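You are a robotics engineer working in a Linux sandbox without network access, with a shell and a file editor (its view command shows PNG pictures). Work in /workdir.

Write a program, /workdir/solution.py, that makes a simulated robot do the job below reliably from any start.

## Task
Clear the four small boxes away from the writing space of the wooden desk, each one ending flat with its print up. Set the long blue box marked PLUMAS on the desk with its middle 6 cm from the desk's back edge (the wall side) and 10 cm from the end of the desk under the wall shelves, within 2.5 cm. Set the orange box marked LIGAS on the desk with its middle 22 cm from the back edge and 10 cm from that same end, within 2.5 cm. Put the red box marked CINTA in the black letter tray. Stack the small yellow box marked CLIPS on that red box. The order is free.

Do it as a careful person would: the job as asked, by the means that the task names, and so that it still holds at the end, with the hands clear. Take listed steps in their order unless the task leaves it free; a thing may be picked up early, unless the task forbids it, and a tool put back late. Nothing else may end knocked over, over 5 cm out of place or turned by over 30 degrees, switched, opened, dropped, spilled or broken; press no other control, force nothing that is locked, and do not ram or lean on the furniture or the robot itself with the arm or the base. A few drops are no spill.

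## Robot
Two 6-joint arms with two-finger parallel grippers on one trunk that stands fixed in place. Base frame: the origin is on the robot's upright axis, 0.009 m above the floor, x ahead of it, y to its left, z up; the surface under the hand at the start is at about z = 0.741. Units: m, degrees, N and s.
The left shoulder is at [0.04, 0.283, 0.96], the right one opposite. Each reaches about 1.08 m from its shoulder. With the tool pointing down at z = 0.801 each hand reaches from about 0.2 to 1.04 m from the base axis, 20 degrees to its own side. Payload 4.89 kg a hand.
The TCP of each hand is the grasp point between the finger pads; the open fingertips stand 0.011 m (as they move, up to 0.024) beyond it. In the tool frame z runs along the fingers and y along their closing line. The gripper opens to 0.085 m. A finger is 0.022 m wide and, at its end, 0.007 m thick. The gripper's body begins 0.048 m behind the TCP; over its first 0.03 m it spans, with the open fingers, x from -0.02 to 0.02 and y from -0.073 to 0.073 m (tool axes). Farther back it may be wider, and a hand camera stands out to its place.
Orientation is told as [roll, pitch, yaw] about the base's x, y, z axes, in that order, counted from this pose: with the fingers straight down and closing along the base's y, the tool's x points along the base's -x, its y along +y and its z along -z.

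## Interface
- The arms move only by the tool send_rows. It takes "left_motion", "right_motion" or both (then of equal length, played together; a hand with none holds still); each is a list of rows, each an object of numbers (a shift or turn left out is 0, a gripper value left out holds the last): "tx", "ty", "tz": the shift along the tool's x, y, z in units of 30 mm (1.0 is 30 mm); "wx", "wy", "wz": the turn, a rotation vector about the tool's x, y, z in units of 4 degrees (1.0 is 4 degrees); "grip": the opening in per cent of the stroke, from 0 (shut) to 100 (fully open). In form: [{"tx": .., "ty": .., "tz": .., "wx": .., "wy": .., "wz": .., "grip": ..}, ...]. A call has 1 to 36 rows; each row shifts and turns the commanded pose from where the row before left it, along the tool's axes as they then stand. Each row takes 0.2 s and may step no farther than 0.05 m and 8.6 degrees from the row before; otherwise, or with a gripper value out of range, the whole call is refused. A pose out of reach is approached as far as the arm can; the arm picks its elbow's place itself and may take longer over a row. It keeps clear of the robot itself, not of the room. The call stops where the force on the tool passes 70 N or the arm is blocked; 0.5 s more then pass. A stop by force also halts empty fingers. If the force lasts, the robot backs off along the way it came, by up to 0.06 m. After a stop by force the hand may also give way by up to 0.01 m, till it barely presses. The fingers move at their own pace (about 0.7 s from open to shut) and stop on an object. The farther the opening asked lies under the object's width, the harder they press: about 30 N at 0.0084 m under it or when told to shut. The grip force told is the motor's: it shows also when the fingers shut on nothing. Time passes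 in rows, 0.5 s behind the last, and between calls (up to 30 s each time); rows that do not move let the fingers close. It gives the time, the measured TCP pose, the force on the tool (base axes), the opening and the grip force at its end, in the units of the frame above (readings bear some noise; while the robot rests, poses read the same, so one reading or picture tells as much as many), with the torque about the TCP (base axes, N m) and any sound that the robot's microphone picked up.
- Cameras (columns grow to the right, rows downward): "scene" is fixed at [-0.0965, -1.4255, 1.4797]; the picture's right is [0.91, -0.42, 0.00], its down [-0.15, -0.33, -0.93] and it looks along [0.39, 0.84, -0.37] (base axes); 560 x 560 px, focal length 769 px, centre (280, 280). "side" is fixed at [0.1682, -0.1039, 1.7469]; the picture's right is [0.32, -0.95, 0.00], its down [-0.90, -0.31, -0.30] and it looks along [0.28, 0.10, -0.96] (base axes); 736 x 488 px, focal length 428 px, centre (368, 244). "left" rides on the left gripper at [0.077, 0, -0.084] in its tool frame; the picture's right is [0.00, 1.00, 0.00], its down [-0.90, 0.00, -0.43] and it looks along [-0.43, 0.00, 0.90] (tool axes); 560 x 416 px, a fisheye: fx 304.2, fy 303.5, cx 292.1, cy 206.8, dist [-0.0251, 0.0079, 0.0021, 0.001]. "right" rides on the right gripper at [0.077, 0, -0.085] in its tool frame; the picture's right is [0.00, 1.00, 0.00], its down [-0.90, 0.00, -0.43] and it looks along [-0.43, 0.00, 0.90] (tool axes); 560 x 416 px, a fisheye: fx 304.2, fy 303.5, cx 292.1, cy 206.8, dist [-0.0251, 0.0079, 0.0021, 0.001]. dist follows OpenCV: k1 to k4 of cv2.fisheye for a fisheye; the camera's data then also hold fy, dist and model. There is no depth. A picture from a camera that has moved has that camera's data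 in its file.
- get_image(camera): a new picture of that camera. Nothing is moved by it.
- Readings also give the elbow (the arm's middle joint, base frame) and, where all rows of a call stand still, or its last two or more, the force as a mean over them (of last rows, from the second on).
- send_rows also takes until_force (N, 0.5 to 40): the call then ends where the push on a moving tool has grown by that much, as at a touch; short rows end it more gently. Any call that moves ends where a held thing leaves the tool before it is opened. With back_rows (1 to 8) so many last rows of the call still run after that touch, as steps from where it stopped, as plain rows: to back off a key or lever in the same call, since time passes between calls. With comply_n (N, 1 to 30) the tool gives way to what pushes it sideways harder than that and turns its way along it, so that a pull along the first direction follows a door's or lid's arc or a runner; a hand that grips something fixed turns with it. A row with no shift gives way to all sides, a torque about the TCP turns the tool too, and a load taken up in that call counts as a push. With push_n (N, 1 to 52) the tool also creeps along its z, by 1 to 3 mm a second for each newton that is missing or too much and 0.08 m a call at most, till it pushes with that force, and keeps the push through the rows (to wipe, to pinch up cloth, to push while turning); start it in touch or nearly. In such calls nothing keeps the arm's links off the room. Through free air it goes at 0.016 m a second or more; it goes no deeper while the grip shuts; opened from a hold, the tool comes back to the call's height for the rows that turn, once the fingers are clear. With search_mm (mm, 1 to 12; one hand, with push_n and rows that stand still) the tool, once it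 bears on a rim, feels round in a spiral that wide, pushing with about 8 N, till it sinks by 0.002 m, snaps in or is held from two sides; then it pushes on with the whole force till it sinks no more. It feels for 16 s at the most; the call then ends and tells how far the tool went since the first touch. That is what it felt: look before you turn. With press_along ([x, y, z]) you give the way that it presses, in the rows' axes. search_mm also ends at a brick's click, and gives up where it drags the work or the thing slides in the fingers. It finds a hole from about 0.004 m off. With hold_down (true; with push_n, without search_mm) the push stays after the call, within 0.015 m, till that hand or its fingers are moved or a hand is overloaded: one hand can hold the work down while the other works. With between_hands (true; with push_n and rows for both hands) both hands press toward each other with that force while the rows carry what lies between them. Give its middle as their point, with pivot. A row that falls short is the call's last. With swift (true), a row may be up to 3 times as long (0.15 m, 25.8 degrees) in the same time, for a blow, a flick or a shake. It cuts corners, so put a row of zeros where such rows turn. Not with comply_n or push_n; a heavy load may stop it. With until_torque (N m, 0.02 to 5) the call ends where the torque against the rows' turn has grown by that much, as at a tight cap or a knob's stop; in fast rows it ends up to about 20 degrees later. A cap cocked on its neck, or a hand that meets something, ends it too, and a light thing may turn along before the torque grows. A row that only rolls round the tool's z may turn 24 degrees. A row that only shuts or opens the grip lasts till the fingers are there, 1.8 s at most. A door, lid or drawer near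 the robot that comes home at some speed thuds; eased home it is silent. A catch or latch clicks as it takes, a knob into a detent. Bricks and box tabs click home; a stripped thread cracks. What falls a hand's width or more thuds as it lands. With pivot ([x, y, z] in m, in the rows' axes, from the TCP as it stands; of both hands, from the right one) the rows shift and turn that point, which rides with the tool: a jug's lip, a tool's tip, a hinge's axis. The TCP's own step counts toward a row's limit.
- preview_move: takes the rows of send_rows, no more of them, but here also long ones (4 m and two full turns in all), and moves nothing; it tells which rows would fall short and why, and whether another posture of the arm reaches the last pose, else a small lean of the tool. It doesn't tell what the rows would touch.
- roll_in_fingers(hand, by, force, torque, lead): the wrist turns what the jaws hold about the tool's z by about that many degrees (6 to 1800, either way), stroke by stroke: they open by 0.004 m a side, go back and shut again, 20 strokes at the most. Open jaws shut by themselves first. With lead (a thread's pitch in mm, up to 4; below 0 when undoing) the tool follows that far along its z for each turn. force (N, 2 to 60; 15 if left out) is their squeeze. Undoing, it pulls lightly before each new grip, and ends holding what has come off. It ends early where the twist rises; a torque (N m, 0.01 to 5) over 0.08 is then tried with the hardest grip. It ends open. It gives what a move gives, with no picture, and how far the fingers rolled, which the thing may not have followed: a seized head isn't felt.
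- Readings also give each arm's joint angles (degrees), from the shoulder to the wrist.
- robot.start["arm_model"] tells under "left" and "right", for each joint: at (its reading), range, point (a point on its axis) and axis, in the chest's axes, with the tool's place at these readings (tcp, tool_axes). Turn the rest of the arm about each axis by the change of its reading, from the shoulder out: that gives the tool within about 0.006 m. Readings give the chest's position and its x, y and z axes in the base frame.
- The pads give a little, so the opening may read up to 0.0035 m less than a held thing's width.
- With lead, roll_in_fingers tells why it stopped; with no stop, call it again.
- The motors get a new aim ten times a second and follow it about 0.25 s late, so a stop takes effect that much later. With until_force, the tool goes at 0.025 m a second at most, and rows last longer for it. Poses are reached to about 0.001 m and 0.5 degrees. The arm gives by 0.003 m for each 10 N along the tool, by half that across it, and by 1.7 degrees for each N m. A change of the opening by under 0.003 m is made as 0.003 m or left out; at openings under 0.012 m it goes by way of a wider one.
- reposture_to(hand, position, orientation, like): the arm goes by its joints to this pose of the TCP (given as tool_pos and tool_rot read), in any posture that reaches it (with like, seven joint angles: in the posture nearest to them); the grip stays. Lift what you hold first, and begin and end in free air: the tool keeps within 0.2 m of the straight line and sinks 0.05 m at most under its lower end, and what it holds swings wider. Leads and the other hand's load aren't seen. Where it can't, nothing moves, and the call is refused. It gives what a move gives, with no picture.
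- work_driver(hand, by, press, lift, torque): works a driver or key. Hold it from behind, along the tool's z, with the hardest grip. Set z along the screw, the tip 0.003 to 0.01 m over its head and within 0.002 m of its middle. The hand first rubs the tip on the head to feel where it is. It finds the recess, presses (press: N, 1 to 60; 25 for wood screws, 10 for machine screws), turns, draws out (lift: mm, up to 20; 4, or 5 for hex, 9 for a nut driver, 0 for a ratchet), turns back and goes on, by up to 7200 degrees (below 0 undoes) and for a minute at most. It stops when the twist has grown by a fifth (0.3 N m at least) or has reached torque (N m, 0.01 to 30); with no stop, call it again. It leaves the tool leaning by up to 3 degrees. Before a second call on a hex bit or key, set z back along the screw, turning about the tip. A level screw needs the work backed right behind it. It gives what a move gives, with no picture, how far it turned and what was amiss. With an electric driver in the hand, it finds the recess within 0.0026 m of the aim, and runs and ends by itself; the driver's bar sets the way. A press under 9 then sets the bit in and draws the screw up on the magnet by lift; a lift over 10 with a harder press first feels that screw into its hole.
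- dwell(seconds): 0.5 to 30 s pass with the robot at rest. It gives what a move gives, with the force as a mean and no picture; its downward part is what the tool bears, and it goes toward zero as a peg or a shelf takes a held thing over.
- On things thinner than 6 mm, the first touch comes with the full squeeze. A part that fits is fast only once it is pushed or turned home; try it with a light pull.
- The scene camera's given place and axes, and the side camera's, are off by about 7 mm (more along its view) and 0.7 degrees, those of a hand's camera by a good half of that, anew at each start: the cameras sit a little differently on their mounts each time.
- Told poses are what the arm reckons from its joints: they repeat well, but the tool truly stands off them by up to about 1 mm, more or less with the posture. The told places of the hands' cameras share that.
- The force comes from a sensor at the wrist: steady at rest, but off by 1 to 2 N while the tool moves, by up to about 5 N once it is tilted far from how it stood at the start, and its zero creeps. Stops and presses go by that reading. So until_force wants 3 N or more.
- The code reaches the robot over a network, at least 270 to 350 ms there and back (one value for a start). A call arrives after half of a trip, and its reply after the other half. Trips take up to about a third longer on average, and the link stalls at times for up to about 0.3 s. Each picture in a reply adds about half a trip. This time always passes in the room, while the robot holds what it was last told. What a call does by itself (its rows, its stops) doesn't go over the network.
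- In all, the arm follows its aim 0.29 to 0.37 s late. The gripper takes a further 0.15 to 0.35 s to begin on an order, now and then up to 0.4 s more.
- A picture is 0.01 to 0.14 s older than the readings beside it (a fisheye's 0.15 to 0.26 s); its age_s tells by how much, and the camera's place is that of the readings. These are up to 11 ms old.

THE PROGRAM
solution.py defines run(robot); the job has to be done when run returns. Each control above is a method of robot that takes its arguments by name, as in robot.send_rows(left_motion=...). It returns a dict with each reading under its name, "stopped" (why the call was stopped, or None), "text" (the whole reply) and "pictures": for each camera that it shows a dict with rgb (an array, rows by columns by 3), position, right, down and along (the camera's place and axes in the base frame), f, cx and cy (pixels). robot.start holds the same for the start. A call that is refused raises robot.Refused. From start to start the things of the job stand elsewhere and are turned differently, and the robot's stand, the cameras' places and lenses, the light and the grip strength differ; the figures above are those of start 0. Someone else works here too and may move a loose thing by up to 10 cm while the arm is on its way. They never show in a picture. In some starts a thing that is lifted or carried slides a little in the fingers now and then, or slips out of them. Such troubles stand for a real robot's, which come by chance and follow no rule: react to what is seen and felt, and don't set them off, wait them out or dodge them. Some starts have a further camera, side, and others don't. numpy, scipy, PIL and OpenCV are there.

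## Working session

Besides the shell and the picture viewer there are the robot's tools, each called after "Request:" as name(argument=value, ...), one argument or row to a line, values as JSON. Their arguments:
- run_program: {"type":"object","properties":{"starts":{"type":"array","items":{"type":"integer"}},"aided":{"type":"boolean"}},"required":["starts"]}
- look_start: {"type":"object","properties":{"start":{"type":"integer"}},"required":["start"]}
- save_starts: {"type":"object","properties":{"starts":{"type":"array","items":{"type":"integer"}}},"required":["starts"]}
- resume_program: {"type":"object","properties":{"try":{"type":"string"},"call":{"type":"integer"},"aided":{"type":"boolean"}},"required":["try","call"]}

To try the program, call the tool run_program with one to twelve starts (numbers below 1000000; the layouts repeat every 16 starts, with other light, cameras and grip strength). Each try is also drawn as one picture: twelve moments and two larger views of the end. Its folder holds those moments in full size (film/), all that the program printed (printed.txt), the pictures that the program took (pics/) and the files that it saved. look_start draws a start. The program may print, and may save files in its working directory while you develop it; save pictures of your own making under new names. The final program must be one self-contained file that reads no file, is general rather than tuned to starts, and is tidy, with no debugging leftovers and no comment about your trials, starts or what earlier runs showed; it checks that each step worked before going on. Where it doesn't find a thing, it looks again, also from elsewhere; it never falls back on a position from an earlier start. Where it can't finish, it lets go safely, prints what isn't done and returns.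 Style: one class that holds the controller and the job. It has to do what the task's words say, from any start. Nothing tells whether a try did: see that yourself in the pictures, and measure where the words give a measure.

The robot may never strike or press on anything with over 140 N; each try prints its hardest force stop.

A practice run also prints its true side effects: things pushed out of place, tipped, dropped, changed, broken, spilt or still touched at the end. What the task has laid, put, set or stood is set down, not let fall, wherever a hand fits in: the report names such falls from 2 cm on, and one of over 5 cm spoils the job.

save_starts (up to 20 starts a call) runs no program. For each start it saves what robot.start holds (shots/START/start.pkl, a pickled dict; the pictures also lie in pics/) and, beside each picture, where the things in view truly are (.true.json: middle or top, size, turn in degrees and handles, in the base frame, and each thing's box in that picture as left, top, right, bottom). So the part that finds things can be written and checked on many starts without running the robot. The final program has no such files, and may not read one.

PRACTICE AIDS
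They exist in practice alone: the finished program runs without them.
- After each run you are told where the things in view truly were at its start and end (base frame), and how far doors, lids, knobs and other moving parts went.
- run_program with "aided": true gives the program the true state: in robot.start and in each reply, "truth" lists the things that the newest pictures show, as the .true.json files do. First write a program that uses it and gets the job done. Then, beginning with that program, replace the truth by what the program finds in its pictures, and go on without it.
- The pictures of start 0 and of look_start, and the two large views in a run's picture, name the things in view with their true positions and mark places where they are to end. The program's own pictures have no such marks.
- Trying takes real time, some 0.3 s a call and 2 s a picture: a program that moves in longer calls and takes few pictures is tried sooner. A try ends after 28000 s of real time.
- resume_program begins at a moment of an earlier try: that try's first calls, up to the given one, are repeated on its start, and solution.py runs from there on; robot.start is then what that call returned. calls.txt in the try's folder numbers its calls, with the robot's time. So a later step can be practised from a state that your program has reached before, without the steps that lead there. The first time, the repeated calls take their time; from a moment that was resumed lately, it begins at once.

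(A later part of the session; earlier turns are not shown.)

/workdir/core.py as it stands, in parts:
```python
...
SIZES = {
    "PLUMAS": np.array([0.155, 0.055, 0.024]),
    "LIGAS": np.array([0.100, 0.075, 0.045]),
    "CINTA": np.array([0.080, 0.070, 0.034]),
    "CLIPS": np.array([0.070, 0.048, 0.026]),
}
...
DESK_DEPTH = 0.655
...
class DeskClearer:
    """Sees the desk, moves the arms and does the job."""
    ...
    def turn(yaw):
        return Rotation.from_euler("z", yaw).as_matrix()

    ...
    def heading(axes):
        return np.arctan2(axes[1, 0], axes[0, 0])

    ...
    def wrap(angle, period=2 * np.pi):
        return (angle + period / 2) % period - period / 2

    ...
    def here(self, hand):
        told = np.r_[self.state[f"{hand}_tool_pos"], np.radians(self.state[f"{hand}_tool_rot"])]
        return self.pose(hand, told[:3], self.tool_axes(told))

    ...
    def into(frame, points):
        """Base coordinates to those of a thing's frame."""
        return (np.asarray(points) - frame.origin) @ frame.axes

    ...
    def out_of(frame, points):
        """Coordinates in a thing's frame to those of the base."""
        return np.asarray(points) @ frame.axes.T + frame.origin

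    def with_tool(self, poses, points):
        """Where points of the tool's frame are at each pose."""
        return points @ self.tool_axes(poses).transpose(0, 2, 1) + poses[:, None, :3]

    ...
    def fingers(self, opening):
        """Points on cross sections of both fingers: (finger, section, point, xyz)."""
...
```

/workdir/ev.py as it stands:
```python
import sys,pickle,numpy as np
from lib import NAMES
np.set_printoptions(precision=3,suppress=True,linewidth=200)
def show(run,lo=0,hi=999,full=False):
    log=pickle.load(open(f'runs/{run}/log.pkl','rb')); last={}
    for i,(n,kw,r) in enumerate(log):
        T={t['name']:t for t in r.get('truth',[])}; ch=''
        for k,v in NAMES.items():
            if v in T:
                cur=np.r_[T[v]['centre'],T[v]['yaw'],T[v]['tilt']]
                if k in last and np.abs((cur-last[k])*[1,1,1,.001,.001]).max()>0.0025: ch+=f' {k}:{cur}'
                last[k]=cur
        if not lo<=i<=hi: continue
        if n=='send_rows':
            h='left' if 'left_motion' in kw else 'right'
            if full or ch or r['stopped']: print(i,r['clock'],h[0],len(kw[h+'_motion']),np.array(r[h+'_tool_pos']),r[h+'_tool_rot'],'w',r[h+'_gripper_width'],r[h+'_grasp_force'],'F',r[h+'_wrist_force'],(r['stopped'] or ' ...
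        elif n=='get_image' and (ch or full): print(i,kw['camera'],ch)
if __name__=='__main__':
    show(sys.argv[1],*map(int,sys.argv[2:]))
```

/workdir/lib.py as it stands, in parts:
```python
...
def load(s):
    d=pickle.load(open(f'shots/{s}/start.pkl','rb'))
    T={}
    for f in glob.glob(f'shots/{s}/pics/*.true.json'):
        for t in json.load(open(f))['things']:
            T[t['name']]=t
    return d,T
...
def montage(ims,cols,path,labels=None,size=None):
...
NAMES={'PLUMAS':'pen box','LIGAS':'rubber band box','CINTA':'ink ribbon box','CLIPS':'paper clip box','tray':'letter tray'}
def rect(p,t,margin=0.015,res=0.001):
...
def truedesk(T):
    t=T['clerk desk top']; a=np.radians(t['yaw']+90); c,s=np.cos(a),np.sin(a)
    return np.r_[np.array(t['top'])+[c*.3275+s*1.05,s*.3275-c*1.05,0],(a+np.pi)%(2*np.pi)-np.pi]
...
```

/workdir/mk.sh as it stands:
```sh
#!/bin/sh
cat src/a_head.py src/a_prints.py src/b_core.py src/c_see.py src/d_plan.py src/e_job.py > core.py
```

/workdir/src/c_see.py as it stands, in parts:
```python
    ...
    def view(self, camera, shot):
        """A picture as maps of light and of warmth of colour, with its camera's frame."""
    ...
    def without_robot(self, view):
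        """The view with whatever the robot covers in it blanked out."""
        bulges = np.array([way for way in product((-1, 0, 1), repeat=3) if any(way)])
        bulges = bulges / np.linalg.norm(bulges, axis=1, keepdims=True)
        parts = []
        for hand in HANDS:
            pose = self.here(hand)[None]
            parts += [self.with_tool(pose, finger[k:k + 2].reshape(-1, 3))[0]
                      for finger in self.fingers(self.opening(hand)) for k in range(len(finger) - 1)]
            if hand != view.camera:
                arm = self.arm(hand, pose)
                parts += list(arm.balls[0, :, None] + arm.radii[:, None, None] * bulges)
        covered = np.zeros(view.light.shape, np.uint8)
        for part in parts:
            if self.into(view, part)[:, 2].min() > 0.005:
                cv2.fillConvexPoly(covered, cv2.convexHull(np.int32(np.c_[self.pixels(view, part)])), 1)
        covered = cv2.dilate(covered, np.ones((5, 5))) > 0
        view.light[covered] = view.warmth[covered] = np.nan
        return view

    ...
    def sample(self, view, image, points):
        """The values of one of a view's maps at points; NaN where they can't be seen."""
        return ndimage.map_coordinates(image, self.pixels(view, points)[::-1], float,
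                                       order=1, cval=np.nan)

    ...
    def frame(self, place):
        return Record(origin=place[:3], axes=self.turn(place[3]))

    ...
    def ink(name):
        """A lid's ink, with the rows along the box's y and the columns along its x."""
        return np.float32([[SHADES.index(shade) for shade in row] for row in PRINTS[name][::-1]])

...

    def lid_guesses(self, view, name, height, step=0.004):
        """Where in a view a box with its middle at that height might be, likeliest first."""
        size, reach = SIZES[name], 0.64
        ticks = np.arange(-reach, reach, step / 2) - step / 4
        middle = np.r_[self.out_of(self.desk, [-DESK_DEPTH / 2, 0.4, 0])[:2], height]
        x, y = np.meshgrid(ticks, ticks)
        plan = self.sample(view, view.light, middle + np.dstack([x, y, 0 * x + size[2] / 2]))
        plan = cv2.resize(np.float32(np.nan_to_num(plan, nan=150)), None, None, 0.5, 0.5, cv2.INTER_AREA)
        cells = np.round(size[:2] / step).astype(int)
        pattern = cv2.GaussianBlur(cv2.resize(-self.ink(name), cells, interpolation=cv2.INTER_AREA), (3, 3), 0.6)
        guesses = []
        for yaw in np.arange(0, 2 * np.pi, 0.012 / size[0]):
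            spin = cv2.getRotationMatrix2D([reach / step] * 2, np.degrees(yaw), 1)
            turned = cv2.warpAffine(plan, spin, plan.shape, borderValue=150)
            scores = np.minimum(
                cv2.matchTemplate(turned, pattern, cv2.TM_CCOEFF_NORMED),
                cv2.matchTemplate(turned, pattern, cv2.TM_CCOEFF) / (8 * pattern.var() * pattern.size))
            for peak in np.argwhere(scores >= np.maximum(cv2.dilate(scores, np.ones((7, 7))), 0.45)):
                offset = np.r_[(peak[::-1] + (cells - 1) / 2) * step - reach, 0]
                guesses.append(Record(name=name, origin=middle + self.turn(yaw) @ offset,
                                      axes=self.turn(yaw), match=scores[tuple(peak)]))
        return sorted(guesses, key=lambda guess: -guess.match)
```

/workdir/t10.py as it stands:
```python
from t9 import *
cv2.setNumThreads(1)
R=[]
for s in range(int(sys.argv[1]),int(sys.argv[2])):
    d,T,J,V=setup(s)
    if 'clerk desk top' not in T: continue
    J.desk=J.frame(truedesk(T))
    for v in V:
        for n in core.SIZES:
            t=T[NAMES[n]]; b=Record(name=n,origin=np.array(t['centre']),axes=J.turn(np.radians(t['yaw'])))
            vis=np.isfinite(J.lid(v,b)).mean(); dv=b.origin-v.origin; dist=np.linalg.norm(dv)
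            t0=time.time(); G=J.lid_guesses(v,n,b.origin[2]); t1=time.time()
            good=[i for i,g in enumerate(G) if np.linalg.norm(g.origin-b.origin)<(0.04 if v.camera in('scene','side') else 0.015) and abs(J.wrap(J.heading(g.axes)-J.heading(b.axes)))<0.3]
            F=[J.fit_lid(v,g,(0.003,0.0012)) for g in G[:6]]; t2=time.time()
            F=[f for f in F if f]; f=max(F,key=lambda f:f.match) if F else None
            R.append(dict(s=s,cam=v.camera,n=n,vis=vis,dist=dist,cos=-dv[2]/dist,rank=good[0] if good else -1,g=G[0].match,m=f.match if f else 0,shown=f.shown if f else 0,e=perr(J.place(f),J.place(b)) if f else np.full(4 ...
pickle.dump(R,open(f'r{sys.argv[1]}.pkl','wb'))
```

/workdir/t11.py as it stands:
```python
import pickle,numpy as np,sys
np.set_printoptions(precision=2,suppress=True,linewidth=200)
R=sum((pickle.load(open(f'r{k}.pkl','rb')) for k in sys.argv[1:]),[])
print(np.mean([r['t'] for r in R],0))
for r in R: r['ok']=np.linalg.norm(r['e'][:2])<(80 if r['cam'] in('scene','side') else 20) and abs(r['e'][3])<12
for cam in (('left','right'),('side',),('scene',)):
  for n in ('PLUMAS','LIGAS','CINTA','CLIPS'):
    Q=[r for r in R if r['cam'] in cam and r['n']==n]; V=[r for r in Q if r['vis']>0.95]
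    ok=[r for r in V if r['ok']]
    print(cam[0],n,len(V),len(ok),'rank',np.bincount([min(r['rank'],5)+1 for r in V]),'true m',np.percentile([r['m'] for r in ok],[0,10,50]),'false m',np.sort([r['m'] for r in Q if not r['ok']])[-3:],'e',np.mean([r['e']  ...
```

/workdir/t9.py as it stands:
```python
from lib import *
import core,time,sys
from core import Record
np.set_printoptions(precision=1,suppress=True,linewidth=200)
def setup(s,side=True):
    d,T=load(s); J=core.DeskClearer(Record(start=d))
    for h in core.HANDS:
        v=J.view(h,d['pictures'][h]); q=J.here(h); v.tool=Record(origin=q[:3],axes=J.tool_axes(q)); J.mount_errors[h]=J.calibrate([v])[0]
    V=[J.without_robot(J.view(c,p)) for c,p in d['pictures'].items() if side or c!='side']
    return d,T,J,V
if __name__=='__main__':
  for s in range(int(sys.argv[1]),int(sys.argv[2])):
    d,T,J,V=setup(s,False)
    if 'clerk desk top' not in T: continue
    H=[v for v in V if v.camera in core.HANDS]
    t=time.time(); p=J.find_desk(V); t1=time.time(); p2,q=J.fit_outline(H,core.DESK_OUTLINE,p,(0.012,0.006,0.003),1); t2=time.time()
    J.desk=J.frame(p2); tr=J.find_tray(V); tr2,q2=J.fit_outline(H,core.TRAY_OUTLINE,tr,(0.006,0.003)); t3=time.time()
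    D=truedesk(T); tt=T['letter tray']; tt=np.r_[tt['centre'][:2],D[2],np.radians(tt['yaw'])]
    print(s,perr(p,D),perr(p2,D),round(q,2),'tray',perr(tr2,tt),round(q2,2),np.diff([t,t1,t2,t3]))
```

```bash
cd /workdir && export OMP_NUM_THREADS=1 OPENBLAS_NUM_THREADS=1; cat > t13.py <<'E'
from t9 import *
R=sum((pickle.load(open(f'r{k}.pkl','rb')) for k in (0,20,40,60)),[]); ims=[];lab=[]
for r in R:
    if r['vis']>0.95 and (r['rank']>2 or r['rank']<0) and r['cam']!='scene':
        d,T,J,V=setup(r['s']); J.desk=J.frame(truedesk(T)); v=[v for v in V if v.camera==r['cam']][0]; t=T[NAMES[r['n']]]
        G=J.lid_guesses(v,r['n'],t['centre'][2]); good=[(i,round(float(g.match),2)) for i,g in enumerate(G) if np.linalg.norm(g.origin-t['centre'])<0.03 and abs(J.wrap(J.heading(g.axes)-np.radians(t['yaw'])))<0.3]
        print(r['s'],r['cam'],r['n'],len(G),[round(float(g.match),2) for g in G[:3]],good[:2])
        ims+=[rect(v.shot,t,0.04)[0],rect(v.shot,dict(t,centre=G[0].origin,yaw=np.degrees(J.heading(G[0].axes))),0.04)[0]]; lab+=[r['s'],'']
montage(ims,6,'pics/m.png',lab,(240,200))
E
python t13.py
```

```text
2 left CLIPS 2076 [0.83, 0.82, 0.81] [(17, 0.78), (79, 0.73)]
13 side CLIPS 2401 [0.84, 0.84, 0.84] [(10, 0.8), (58, 0.75)]
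18 side CLIPS 2276 [0.82, 0.81, 0.81] [(3, 0.81), (415, 0.65)]
34 left CLIPS 1785 [0.81, 0.81, 0.81] [(10, 0.79), (57, 0.75)]
50 left CLIPS 2286 [0.81, 0.81, 0.81] [(25, 0.78), (33, 0.77)]
52 left CLIPS 2173 [0.84, 0.84, 0.84] [(4, 0.82), (19, 0.79)]
61 side CLIPS 2428 [0.83, 0.82, 0.81] [(21, 0.77), (123, 0.72)]
75 side CLIPS 2562 [0.82, 0.82, 0.81] [(11, 0.79), (17, 0.78)]
79 left PLUMAS 1325 [0.79, 0.79, 0.76] [(270, 0.59), (493, 0.55)]
```

View /workdir/pics/m.png

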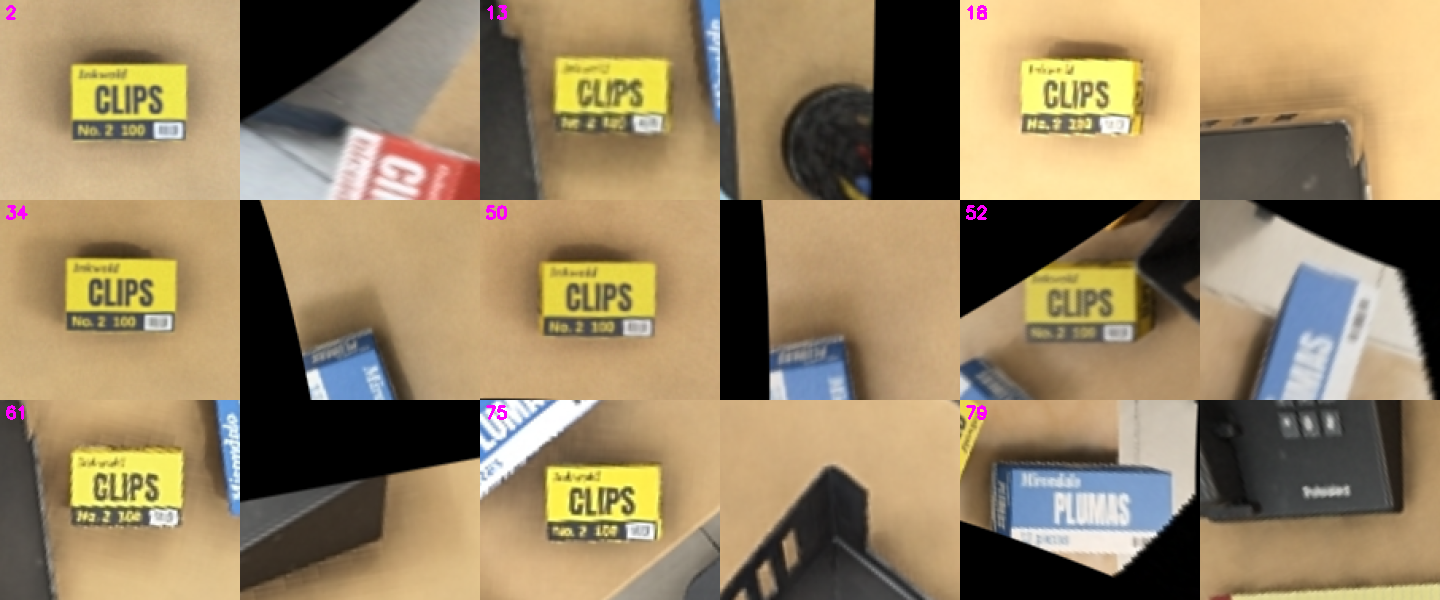

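```bash
cd /workdir && export OMP_NUM_THREADS=1 OPENBLAS_NUM_THREADS=1; python - <<'E'
s=open('src/c_see.py').read()
a=s.index("    def lid_guesses(")
s=s[:a]+'''    def lid_guesses(self, view, name, height, step=0.0035):
        """Where in a view a box with its middle at that height might be, likeliest first."""
        def detail(image, cells):
            image = cv2.resize(np.float32(image), cells, interpolation=cv2.INTER_AREA)
            return ndimage.gaussian_filter(image, 0.6) - ndimage.gaussian_filter(image, 2.5)

        size, half = SIZES[name], 176
        middle = np.r_[self.out_of(self.desk, [-DESK_DEPTH / 2, 0.4, 0])[:2], height]
        x, y = np.meshgrid(*[(np.arange(-2 * half, 2 * half) - 0.5) * step / 2] * 2)
        plan = self.sample(view, view.light, middle + np.dstack([x, y, 0 * x + size[2] / 2]))
        plan = detail(np.nan_to_num(plan, nan=150), [2 * half] * 2)
        pattern = detail(-self.ink(name), np.round(size[:2] / step).astype(int))[1:-1, 1:-1]
        guesses = []
        for yaw in np.arange(0, 2 * np.pi, 0.01 / size[0]):
            spin = cv2.getRotationMatrix2D([half] * 2, np.degrees(yaw), 1)
            turned = cv2.warpAffine(plan, spin, plan.shape)
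            likeness = cv2.matchTemplate(turned, pattern, cv2.TM_CCORR_NORMED)
            strength = cv2.matchTemplate(turned, pattern, cv2.TM_CCORR) / np.sum(5 * pattern ** 2)
            scores = np.minimum(likeness, strength)
            for peak in np.argwhere(scores >= np.maximum(cv2.dilate(scores, np.ones((7, 7))), 0.45)):
                offset = np.r_[(peak + (np.array(pattern.shape) - 1) / 2 - half)[::-1] * step, 0]
                guesses.append(Record(name=name, origin=middle + self.turn(yaw) @ offset,
                                      axes=self.turn(yaw), match=scores[tuple(peak)]))
        return sorted(guesses, key=lambda guess: -guess.match)
'''
s=s.replace("        covered = np.zeros(view.light.shape, np.uint8)\n","        covered = cv2.morphologyEx(np.uint8(view.light < 16), cv2.MORPH_OPEN, np.ones((5, 5)))\n")
open('src/c_see.py','w').write(s)
E
./mk.sh; sed -i 's/G\[:6\]/G[:3]/' t10.py;  time (python t10.py 40 60 & python t10.py 60 80; wait); python t11.py 40 60
```

```text
[0.21 0.27]
left PLUMAS 41 40 rank [ 0 40  0  0  0  0  1] true m [0.88 0.96 0.98] false m [0.64 0.64 0.64] e [-0.1  -0.37 -0.08 -0.03] [1.85 1.15 3.01 0.43]
left LIGAS 17 17 rank [ 0 17] true m [0.85 0.95 0.98] false m [0.51 0.52 0.54] e [ 0.52 -0.28  0.22 -0.02] [1.81 1.28 2.17 0.5 ]
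left CINTA 68 68 rank [ 0 68] true m [0.89 0.94 0.98] false m [0.49 0.5  0.54] e [ 0.03 -0.56 -0.87 -0.05] [2.01 1.36 2.06 0.51]
left CLIPS 44 43 rank [ 0 42  0  0  0  1  1] true m [0.89 0.95 0.98] false m [0.65 0.67 0.76] e [ 0.58  0.23 -0.51 -0.1 ] [2.2  2.25 2.81 0.38]
side PLUMAS 38 38 rank [ 0 38] true m [0.98 0.98 0.99] false m [0.44 0.62] e [ 0.36  1.06  1.2  -0.04] [4.44 4.92 4.63 0.38]
side LIGAS 37 37 rank [ 0 37] true m [0.96 0.97 0.98] false m [0.31 0.42] e [0.4  0.28 1.16 0.06] [4.46 5.02 4.28 0.36]
side CINTA 38 38 rank [ 0 38] true m [0.96 0.98 0.99] false m [] e [ 0.78  0.93 -0.39 -0.02] [4.39 5.26 3.66 0.46]
side CLIPS 40 38 rank [ 0 37  1  0  0  0  2] true m [0.94 0.95 0.97] false m [0.59 0.59] e [ 0.35  1.51  5.68 -0.04] [4.6  5.05 5.99 0.41]
scene PLUMAS 40 39 rank [ 0 39  0  0  0  0  1] true m [0.92 0.93 0.97] false m [0.53] e [-1.44  0.1  -1.49 -0.04] [ 7.75 11.38  8.86  0.62]
scene LIGAS 40 35 rank [ 0 34  1  0  0  0  5] true m [0.78 0.83 0.92] false m [0.44 0.47 0.49] e [-1.85  1.5  -1.47  0.11] [ 7.48 10.5   7.75  0.64]
scene CINTA 40 37 rank [ 2 34  1  0  0  0  3] true m [0.74 0.83 0.94] false m [0.41 0.45 0.52] e [-0.93 -0.92 -1.69  0.06] [7.97 9.68 9.17 0.98]
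scene CLIPS 40 37 rank [ 0 36  0  0  0  2  2] true m [0.8  0.88 0.93] false m [0.56 0.57 0.62] e [-0.71  0.1  -2.58  0.02] [ 7.88 12.65  9.41  0.75]Traceback (most recent call last):
Traceback (most recent call last):
  File "/workdir/t10.py", line 16, in <module>
    R.append(dict(s=s,cam=v.camera,n=n,vis=vis,dist=dist,cos=-dv[2]/dist,rank=good[0] if good else -1,g=G[0].match,m=f.match if f else 0,shown=f.shown if f else 0,e=perr(J.place(f),J.place(b)) if f else np.full(4,999),t=(t1-t0,t2-t1)))
                                                                                                        ~^^^
IndexError: list index out of range
  File "/workdir/t10.py", line 16, in <module>
    R.append(dict(s=s,cam=v.camera,n=n,vis=vis,dist=dist,cos=-dv[2]/dist,rank=good[0] if good else -1,g=G[0].match,m=f.match if f else 0,shown=f.shown if f else 0,e=perr(J.place(f),J.place(b)) if f else np.full(4,999),t=(t1-t0,t2-t1)))
                                                                                                        ~^^^
IndexError: list index out of range

real	0m2.640s
user	0m4.931s
sys	0m0.259s
```

```bash
cd /workdir && export OMP_NUM_THREADS=1 OPENBLAS_NUM_THREADS=1; sed -i 's/g=G\[0\].match/g=G[0].match if G else 0/' t10.py; sed -i "s/,'e',np.mean.*/,'g',np.percentile([r['g'] for r in ok],[0,10]))/" t11.py; time (python t10.py 40 60 & python t10.py 60 80; wait); python t11.py 40 60
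```

```text
[0.19 0.1 ]
left PLUMAS 40 40 rank [ 0 40] true m [0.88 0.96 0.98] false m [0.63 0.64 0.64] g [0.63 0.72]
left LIGAS 17 17 rank [ 0 17] true m [0.85 0.95 0.98] false m [0 0 0] g [0.71 0.73]
left CINTA 68 68 rank [ 0 68] true m [0.89 0.94 0.98] false m [0.38 0.4  0.64] g [0.64 0.69]
left CLIPS 44 44 rank [ 0 44] true m [0.89 0.95 0.98] false m [0.61 0.63 0.69] g [0.68 0.7 ]
side PLUMAS 38 38 rank [ 0 38] true m [0.98 0.98 0.99] false m [0.62] g [0.72 0.76]
side LIGAS 37 37 rank [ 0 37] true m [0.96 0.97 0.98] false m [] g [0.71 0.74]
side CINTA 38 38 rank [ 0 38] true m [0.96 0.98 0.99] false m [] g [0.71 0.74]
side CLIPS 40 40 rank [ 0 40] true m [0.94 0.95 0.97] false m [] g [0.7  0.72]
scene PLUMAS 40 40 rank [ 1 39] true m [0.9  0.93 0.97] false m [] g [0.52 0.71]
scene LIGAS 40 40 rank [ 0 40] true m [0.77 0.83 0.92] false m [] g [0.55 0.65]
scene CINTA 40 39 rank [ 2 36  0  1  0  0  1] true m [0.54 0.81 0.94] false m [0.53] g [0.49 0.59]
scene CLIPS 40 40 rank [ 1 39] true m [0.8  0.87 0.93] false m [] g [0.55 0.69]
real	1m42.303s
user	3m16.540s
sys	0m5.417s
```

```bash
cd /workdir && python ev.py 007_start4 20 50 | head -8; python ev.py 007_start4 68 79 1; cat > t8.py <<'E'
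from lib import *
log=pickle.load(open('runs/007_start4/log.pkl','rb'))
I=[i for i,(n,kw,r) in enumerate(log) if n=='get_image' and kw['camera']!='side']
st=[i for i,(n,kw,r) in enumerate(log) if n=='send_rows' and kw.get('until_force')==8 and r['stopped']]
print(st, I)
sel=[st[0]+1,st[-1]+1]+[i for i in I if 66<i<80]
montage([list(log[i][2]['pictures'].values())[0]['rgb'] for i in sel],3,'pics/m.png',sel)
E
python t8.py
```

```text
22 53.6 r 21 [ 0.899 -0.213  0.797] [0.2, 0.0, 88.7] w 0.0536 24.9 F [-0.9, -1.9, -0.8]   PLUMAS:[  0.899  -0.213   0.782 -91.      0.   ] 
24 56.7 r 10 [ 0.899 -0.213  0.785] [0.1, -0.1, 89.2] w 0.0536 25.3 F [-0.6, -0.1, 0.3] in row 8 (right hand): the force on the tool changed  PLUMAS:[  0.9    -0.213   0.77  -91.      0.   ] 
31 73.5 r 6 [ 0.624 -0.089  0.82 ] [0.0, 0.0, 0.9] w 0.0802 0.1 F [0.1, 0.2, 0.6]   CINTA:[   0.673   -0.103    0.775 -178.       0.   ] 
32 75.9 r 11 [ 0.624 -0.089  0.804] [-0.3, 0.0, 0.9] w 0.0802 0.8 F [-0.2, -0.4, 2.8] in row 8 (right hand): the force on the tool changed  
45 106.2 r 19 [0.613 0.122 0.803] [0.1, -15.0, 2.1] w 0.0684 17.0 F [0.0, 0.0, 0.5]   CINTA:[   0.614    0.122    0.796 -177.       0.   ] 
47 109.7 r 10 [0.613 0.122 0.786] [0.1, -14.9, 2.2] w 0.0688 17.3 F [-0.2, -0.4, 0.8] in row 10 (right hand): the force on the tool change  CINTA:[   0.615    0.122    0.78  -177.       0.   ] 
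68 157.0 r 9 [ 0.568 -0.063  0.781] [0.2, 15.2, -88.1] w 0.0802 0.1 F [0.2, -1.1, 0.0]   
69 right 
70 159.4 r 2 [ 0.568 -0.064  0.781] [0.1, 15.2, -88.1] w 0.0699 26.1 F [0.4, -0.9, -0.2]   
71 163.7 r 16 [0.615 0.121 0.834] [0.1, 15.0, -87.1] w 0.0699 26.5 F [0.9, -0.7, -1.2]   CLIPS:[0.616 0.122 0.824 3.    0.   ] 
72 right 
73 167.1 r 10 [0.616 0.121 0.819] [0.1, 15.1, -86.8] w 0.0699 26.4 F [0.5, -1.6, 1.5] in row 10 (right hand): the force on the tool change  CLIPS:[0.616 0.123 0.809 3.    0.   ] 
74 168.7 r 2 [0.615 0.12  0.819] [0.1, 15.1, -86.8] w 0.0802 0.0 F [0.3, -1.4, 0.4]   
75 right 
76 171.4 r 6 [0.616 0.113 0.849] [-0.2, 14.8, -86.9] w 0.0802 0.1 F [0.6, -1.0, -0.5]   
77 179.2 r 31 [0.382 0.091 0.875] [0.0, 30.0, 88.7] w 0.0802 0.0 F [-1.7, -1.3, 1.0]   
78 right 
79 181.5 r 2 [0.382 0.091 0.875] [0.0, 30.0, 88.7] w 0.0851 0.0 F [-1.4, -1.3, 1.4]   
[32, 81, 91, 101, 111, 121, 131] [3, 7, 10, 16, 20, 23, 26, 29, 33, 39, 43, 46, 49, 52, 56, 59, 65, 69, 72, 75, 78, 82, 88, 92, 98, 102, 108, 112, 118, 122, 128, 132]
```

View /workdir/pics/m.png

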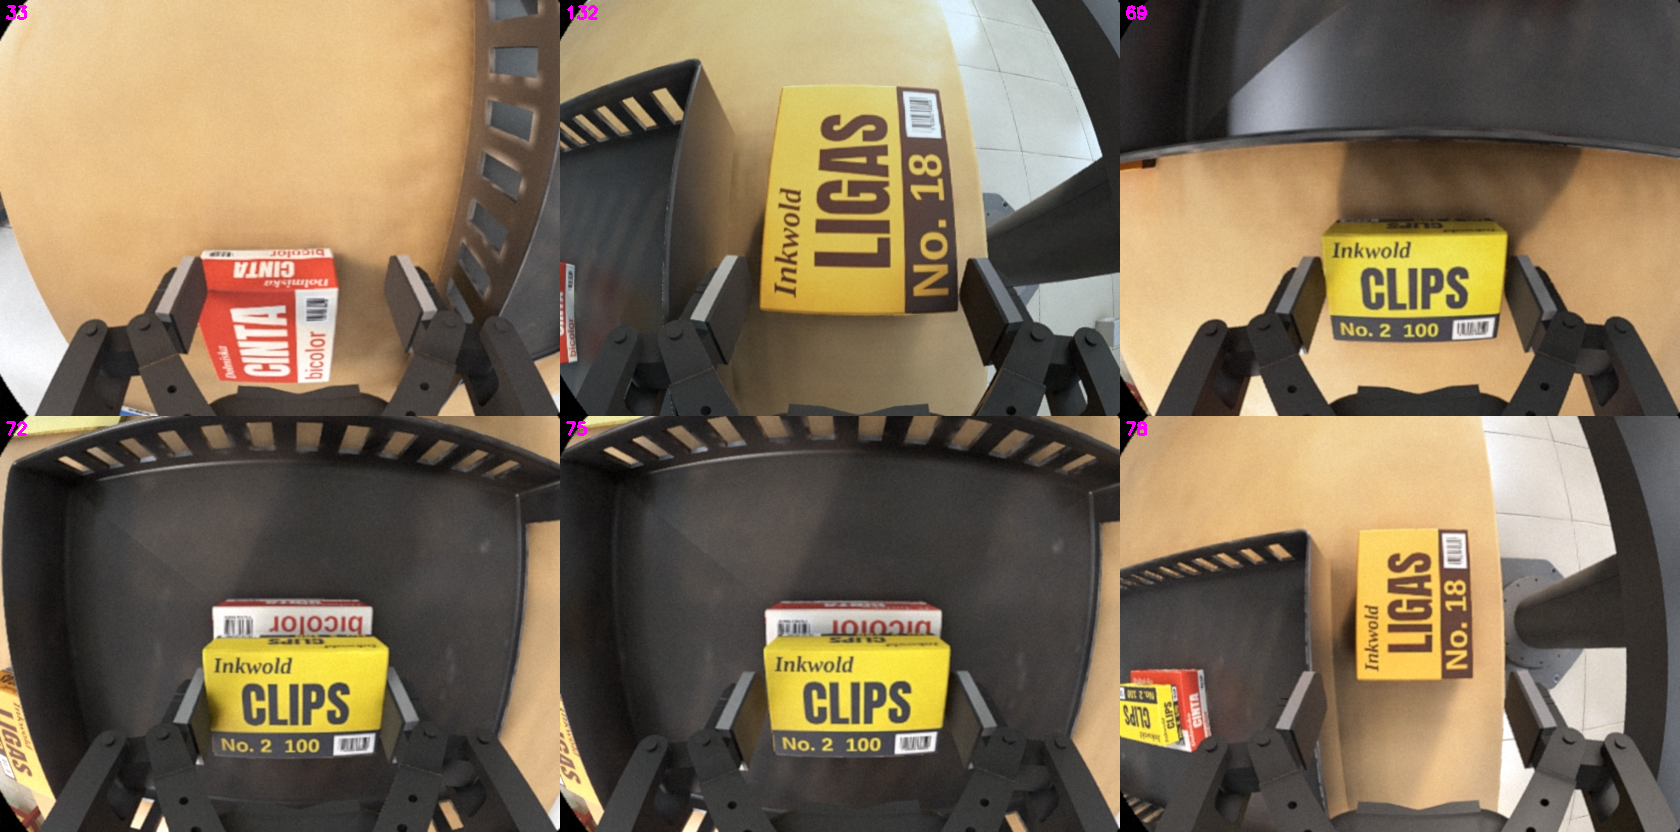

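```bash
cd /workdir && python - <<'E'
from lib import *
import core
from core import Record
log=pickle.load(open('runs/007_start4/log.pkl','rb')); last=None
for i,(n,kw,r) in enumerate(log):
    T={t['name']:t for t in r.get('truth',[])}
    if 'letter tray' in T:
        t=T['letter tray']; c=(t['centre'],t['yaw'])
        if c!=last: print(i,n,c)
        last=c
    if i in(81,131):
        J=core.DeskClearer(Record(start=log[0][2])); J.state=r; tray=Record(origin=np.r_[last[0][:2],.758],axes=J.turn(np.radians(last[1])))
        P=J.into(tray,J.with_tool(J.here('right')[None],J.fingers(.085)[0,4:6].reshape(-1,3))[0]); print(i,r['right_wrist_force'],r['right_wrist_torque']); print(P[[4,5,10,11]].round(4))
E
```

```text
0 start ([0.614, 0.122, 0.791], 92.0)
81 [-1.4, -0.7, 2.5] [0.27, -0.16, 0.02]
[[-0.0676  0.1916  0.0745]
 [-0.0691  0.1606  0.0747]
 [-0.06    0.2105  0.096 ]
 [-0.0624  0.1604  0.0962]]
91 send_rows ([0.615, 0.12, 0.791], 92.0)
101 send_rows ([0.616, 0.119, 0.791], 92.0)
111 send_rows ([0.617, 0.118, 0.791], 93.0)
121 send_rows ([0.618, 0.117, 0.791], 93.0)
131 send_rows ([0.619, 0.115, 0.791], 93.0)
131 [0.5, -0.6, -0.2] [0.1, 0.06, -0.01]
[[-0.686   0.2522  0.3086]
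 [-0.7169  0.2539  0.3086]
 [-0.6667  0.2562  0.3307]
 [-0.7167  0.2589  0.3306]]
```

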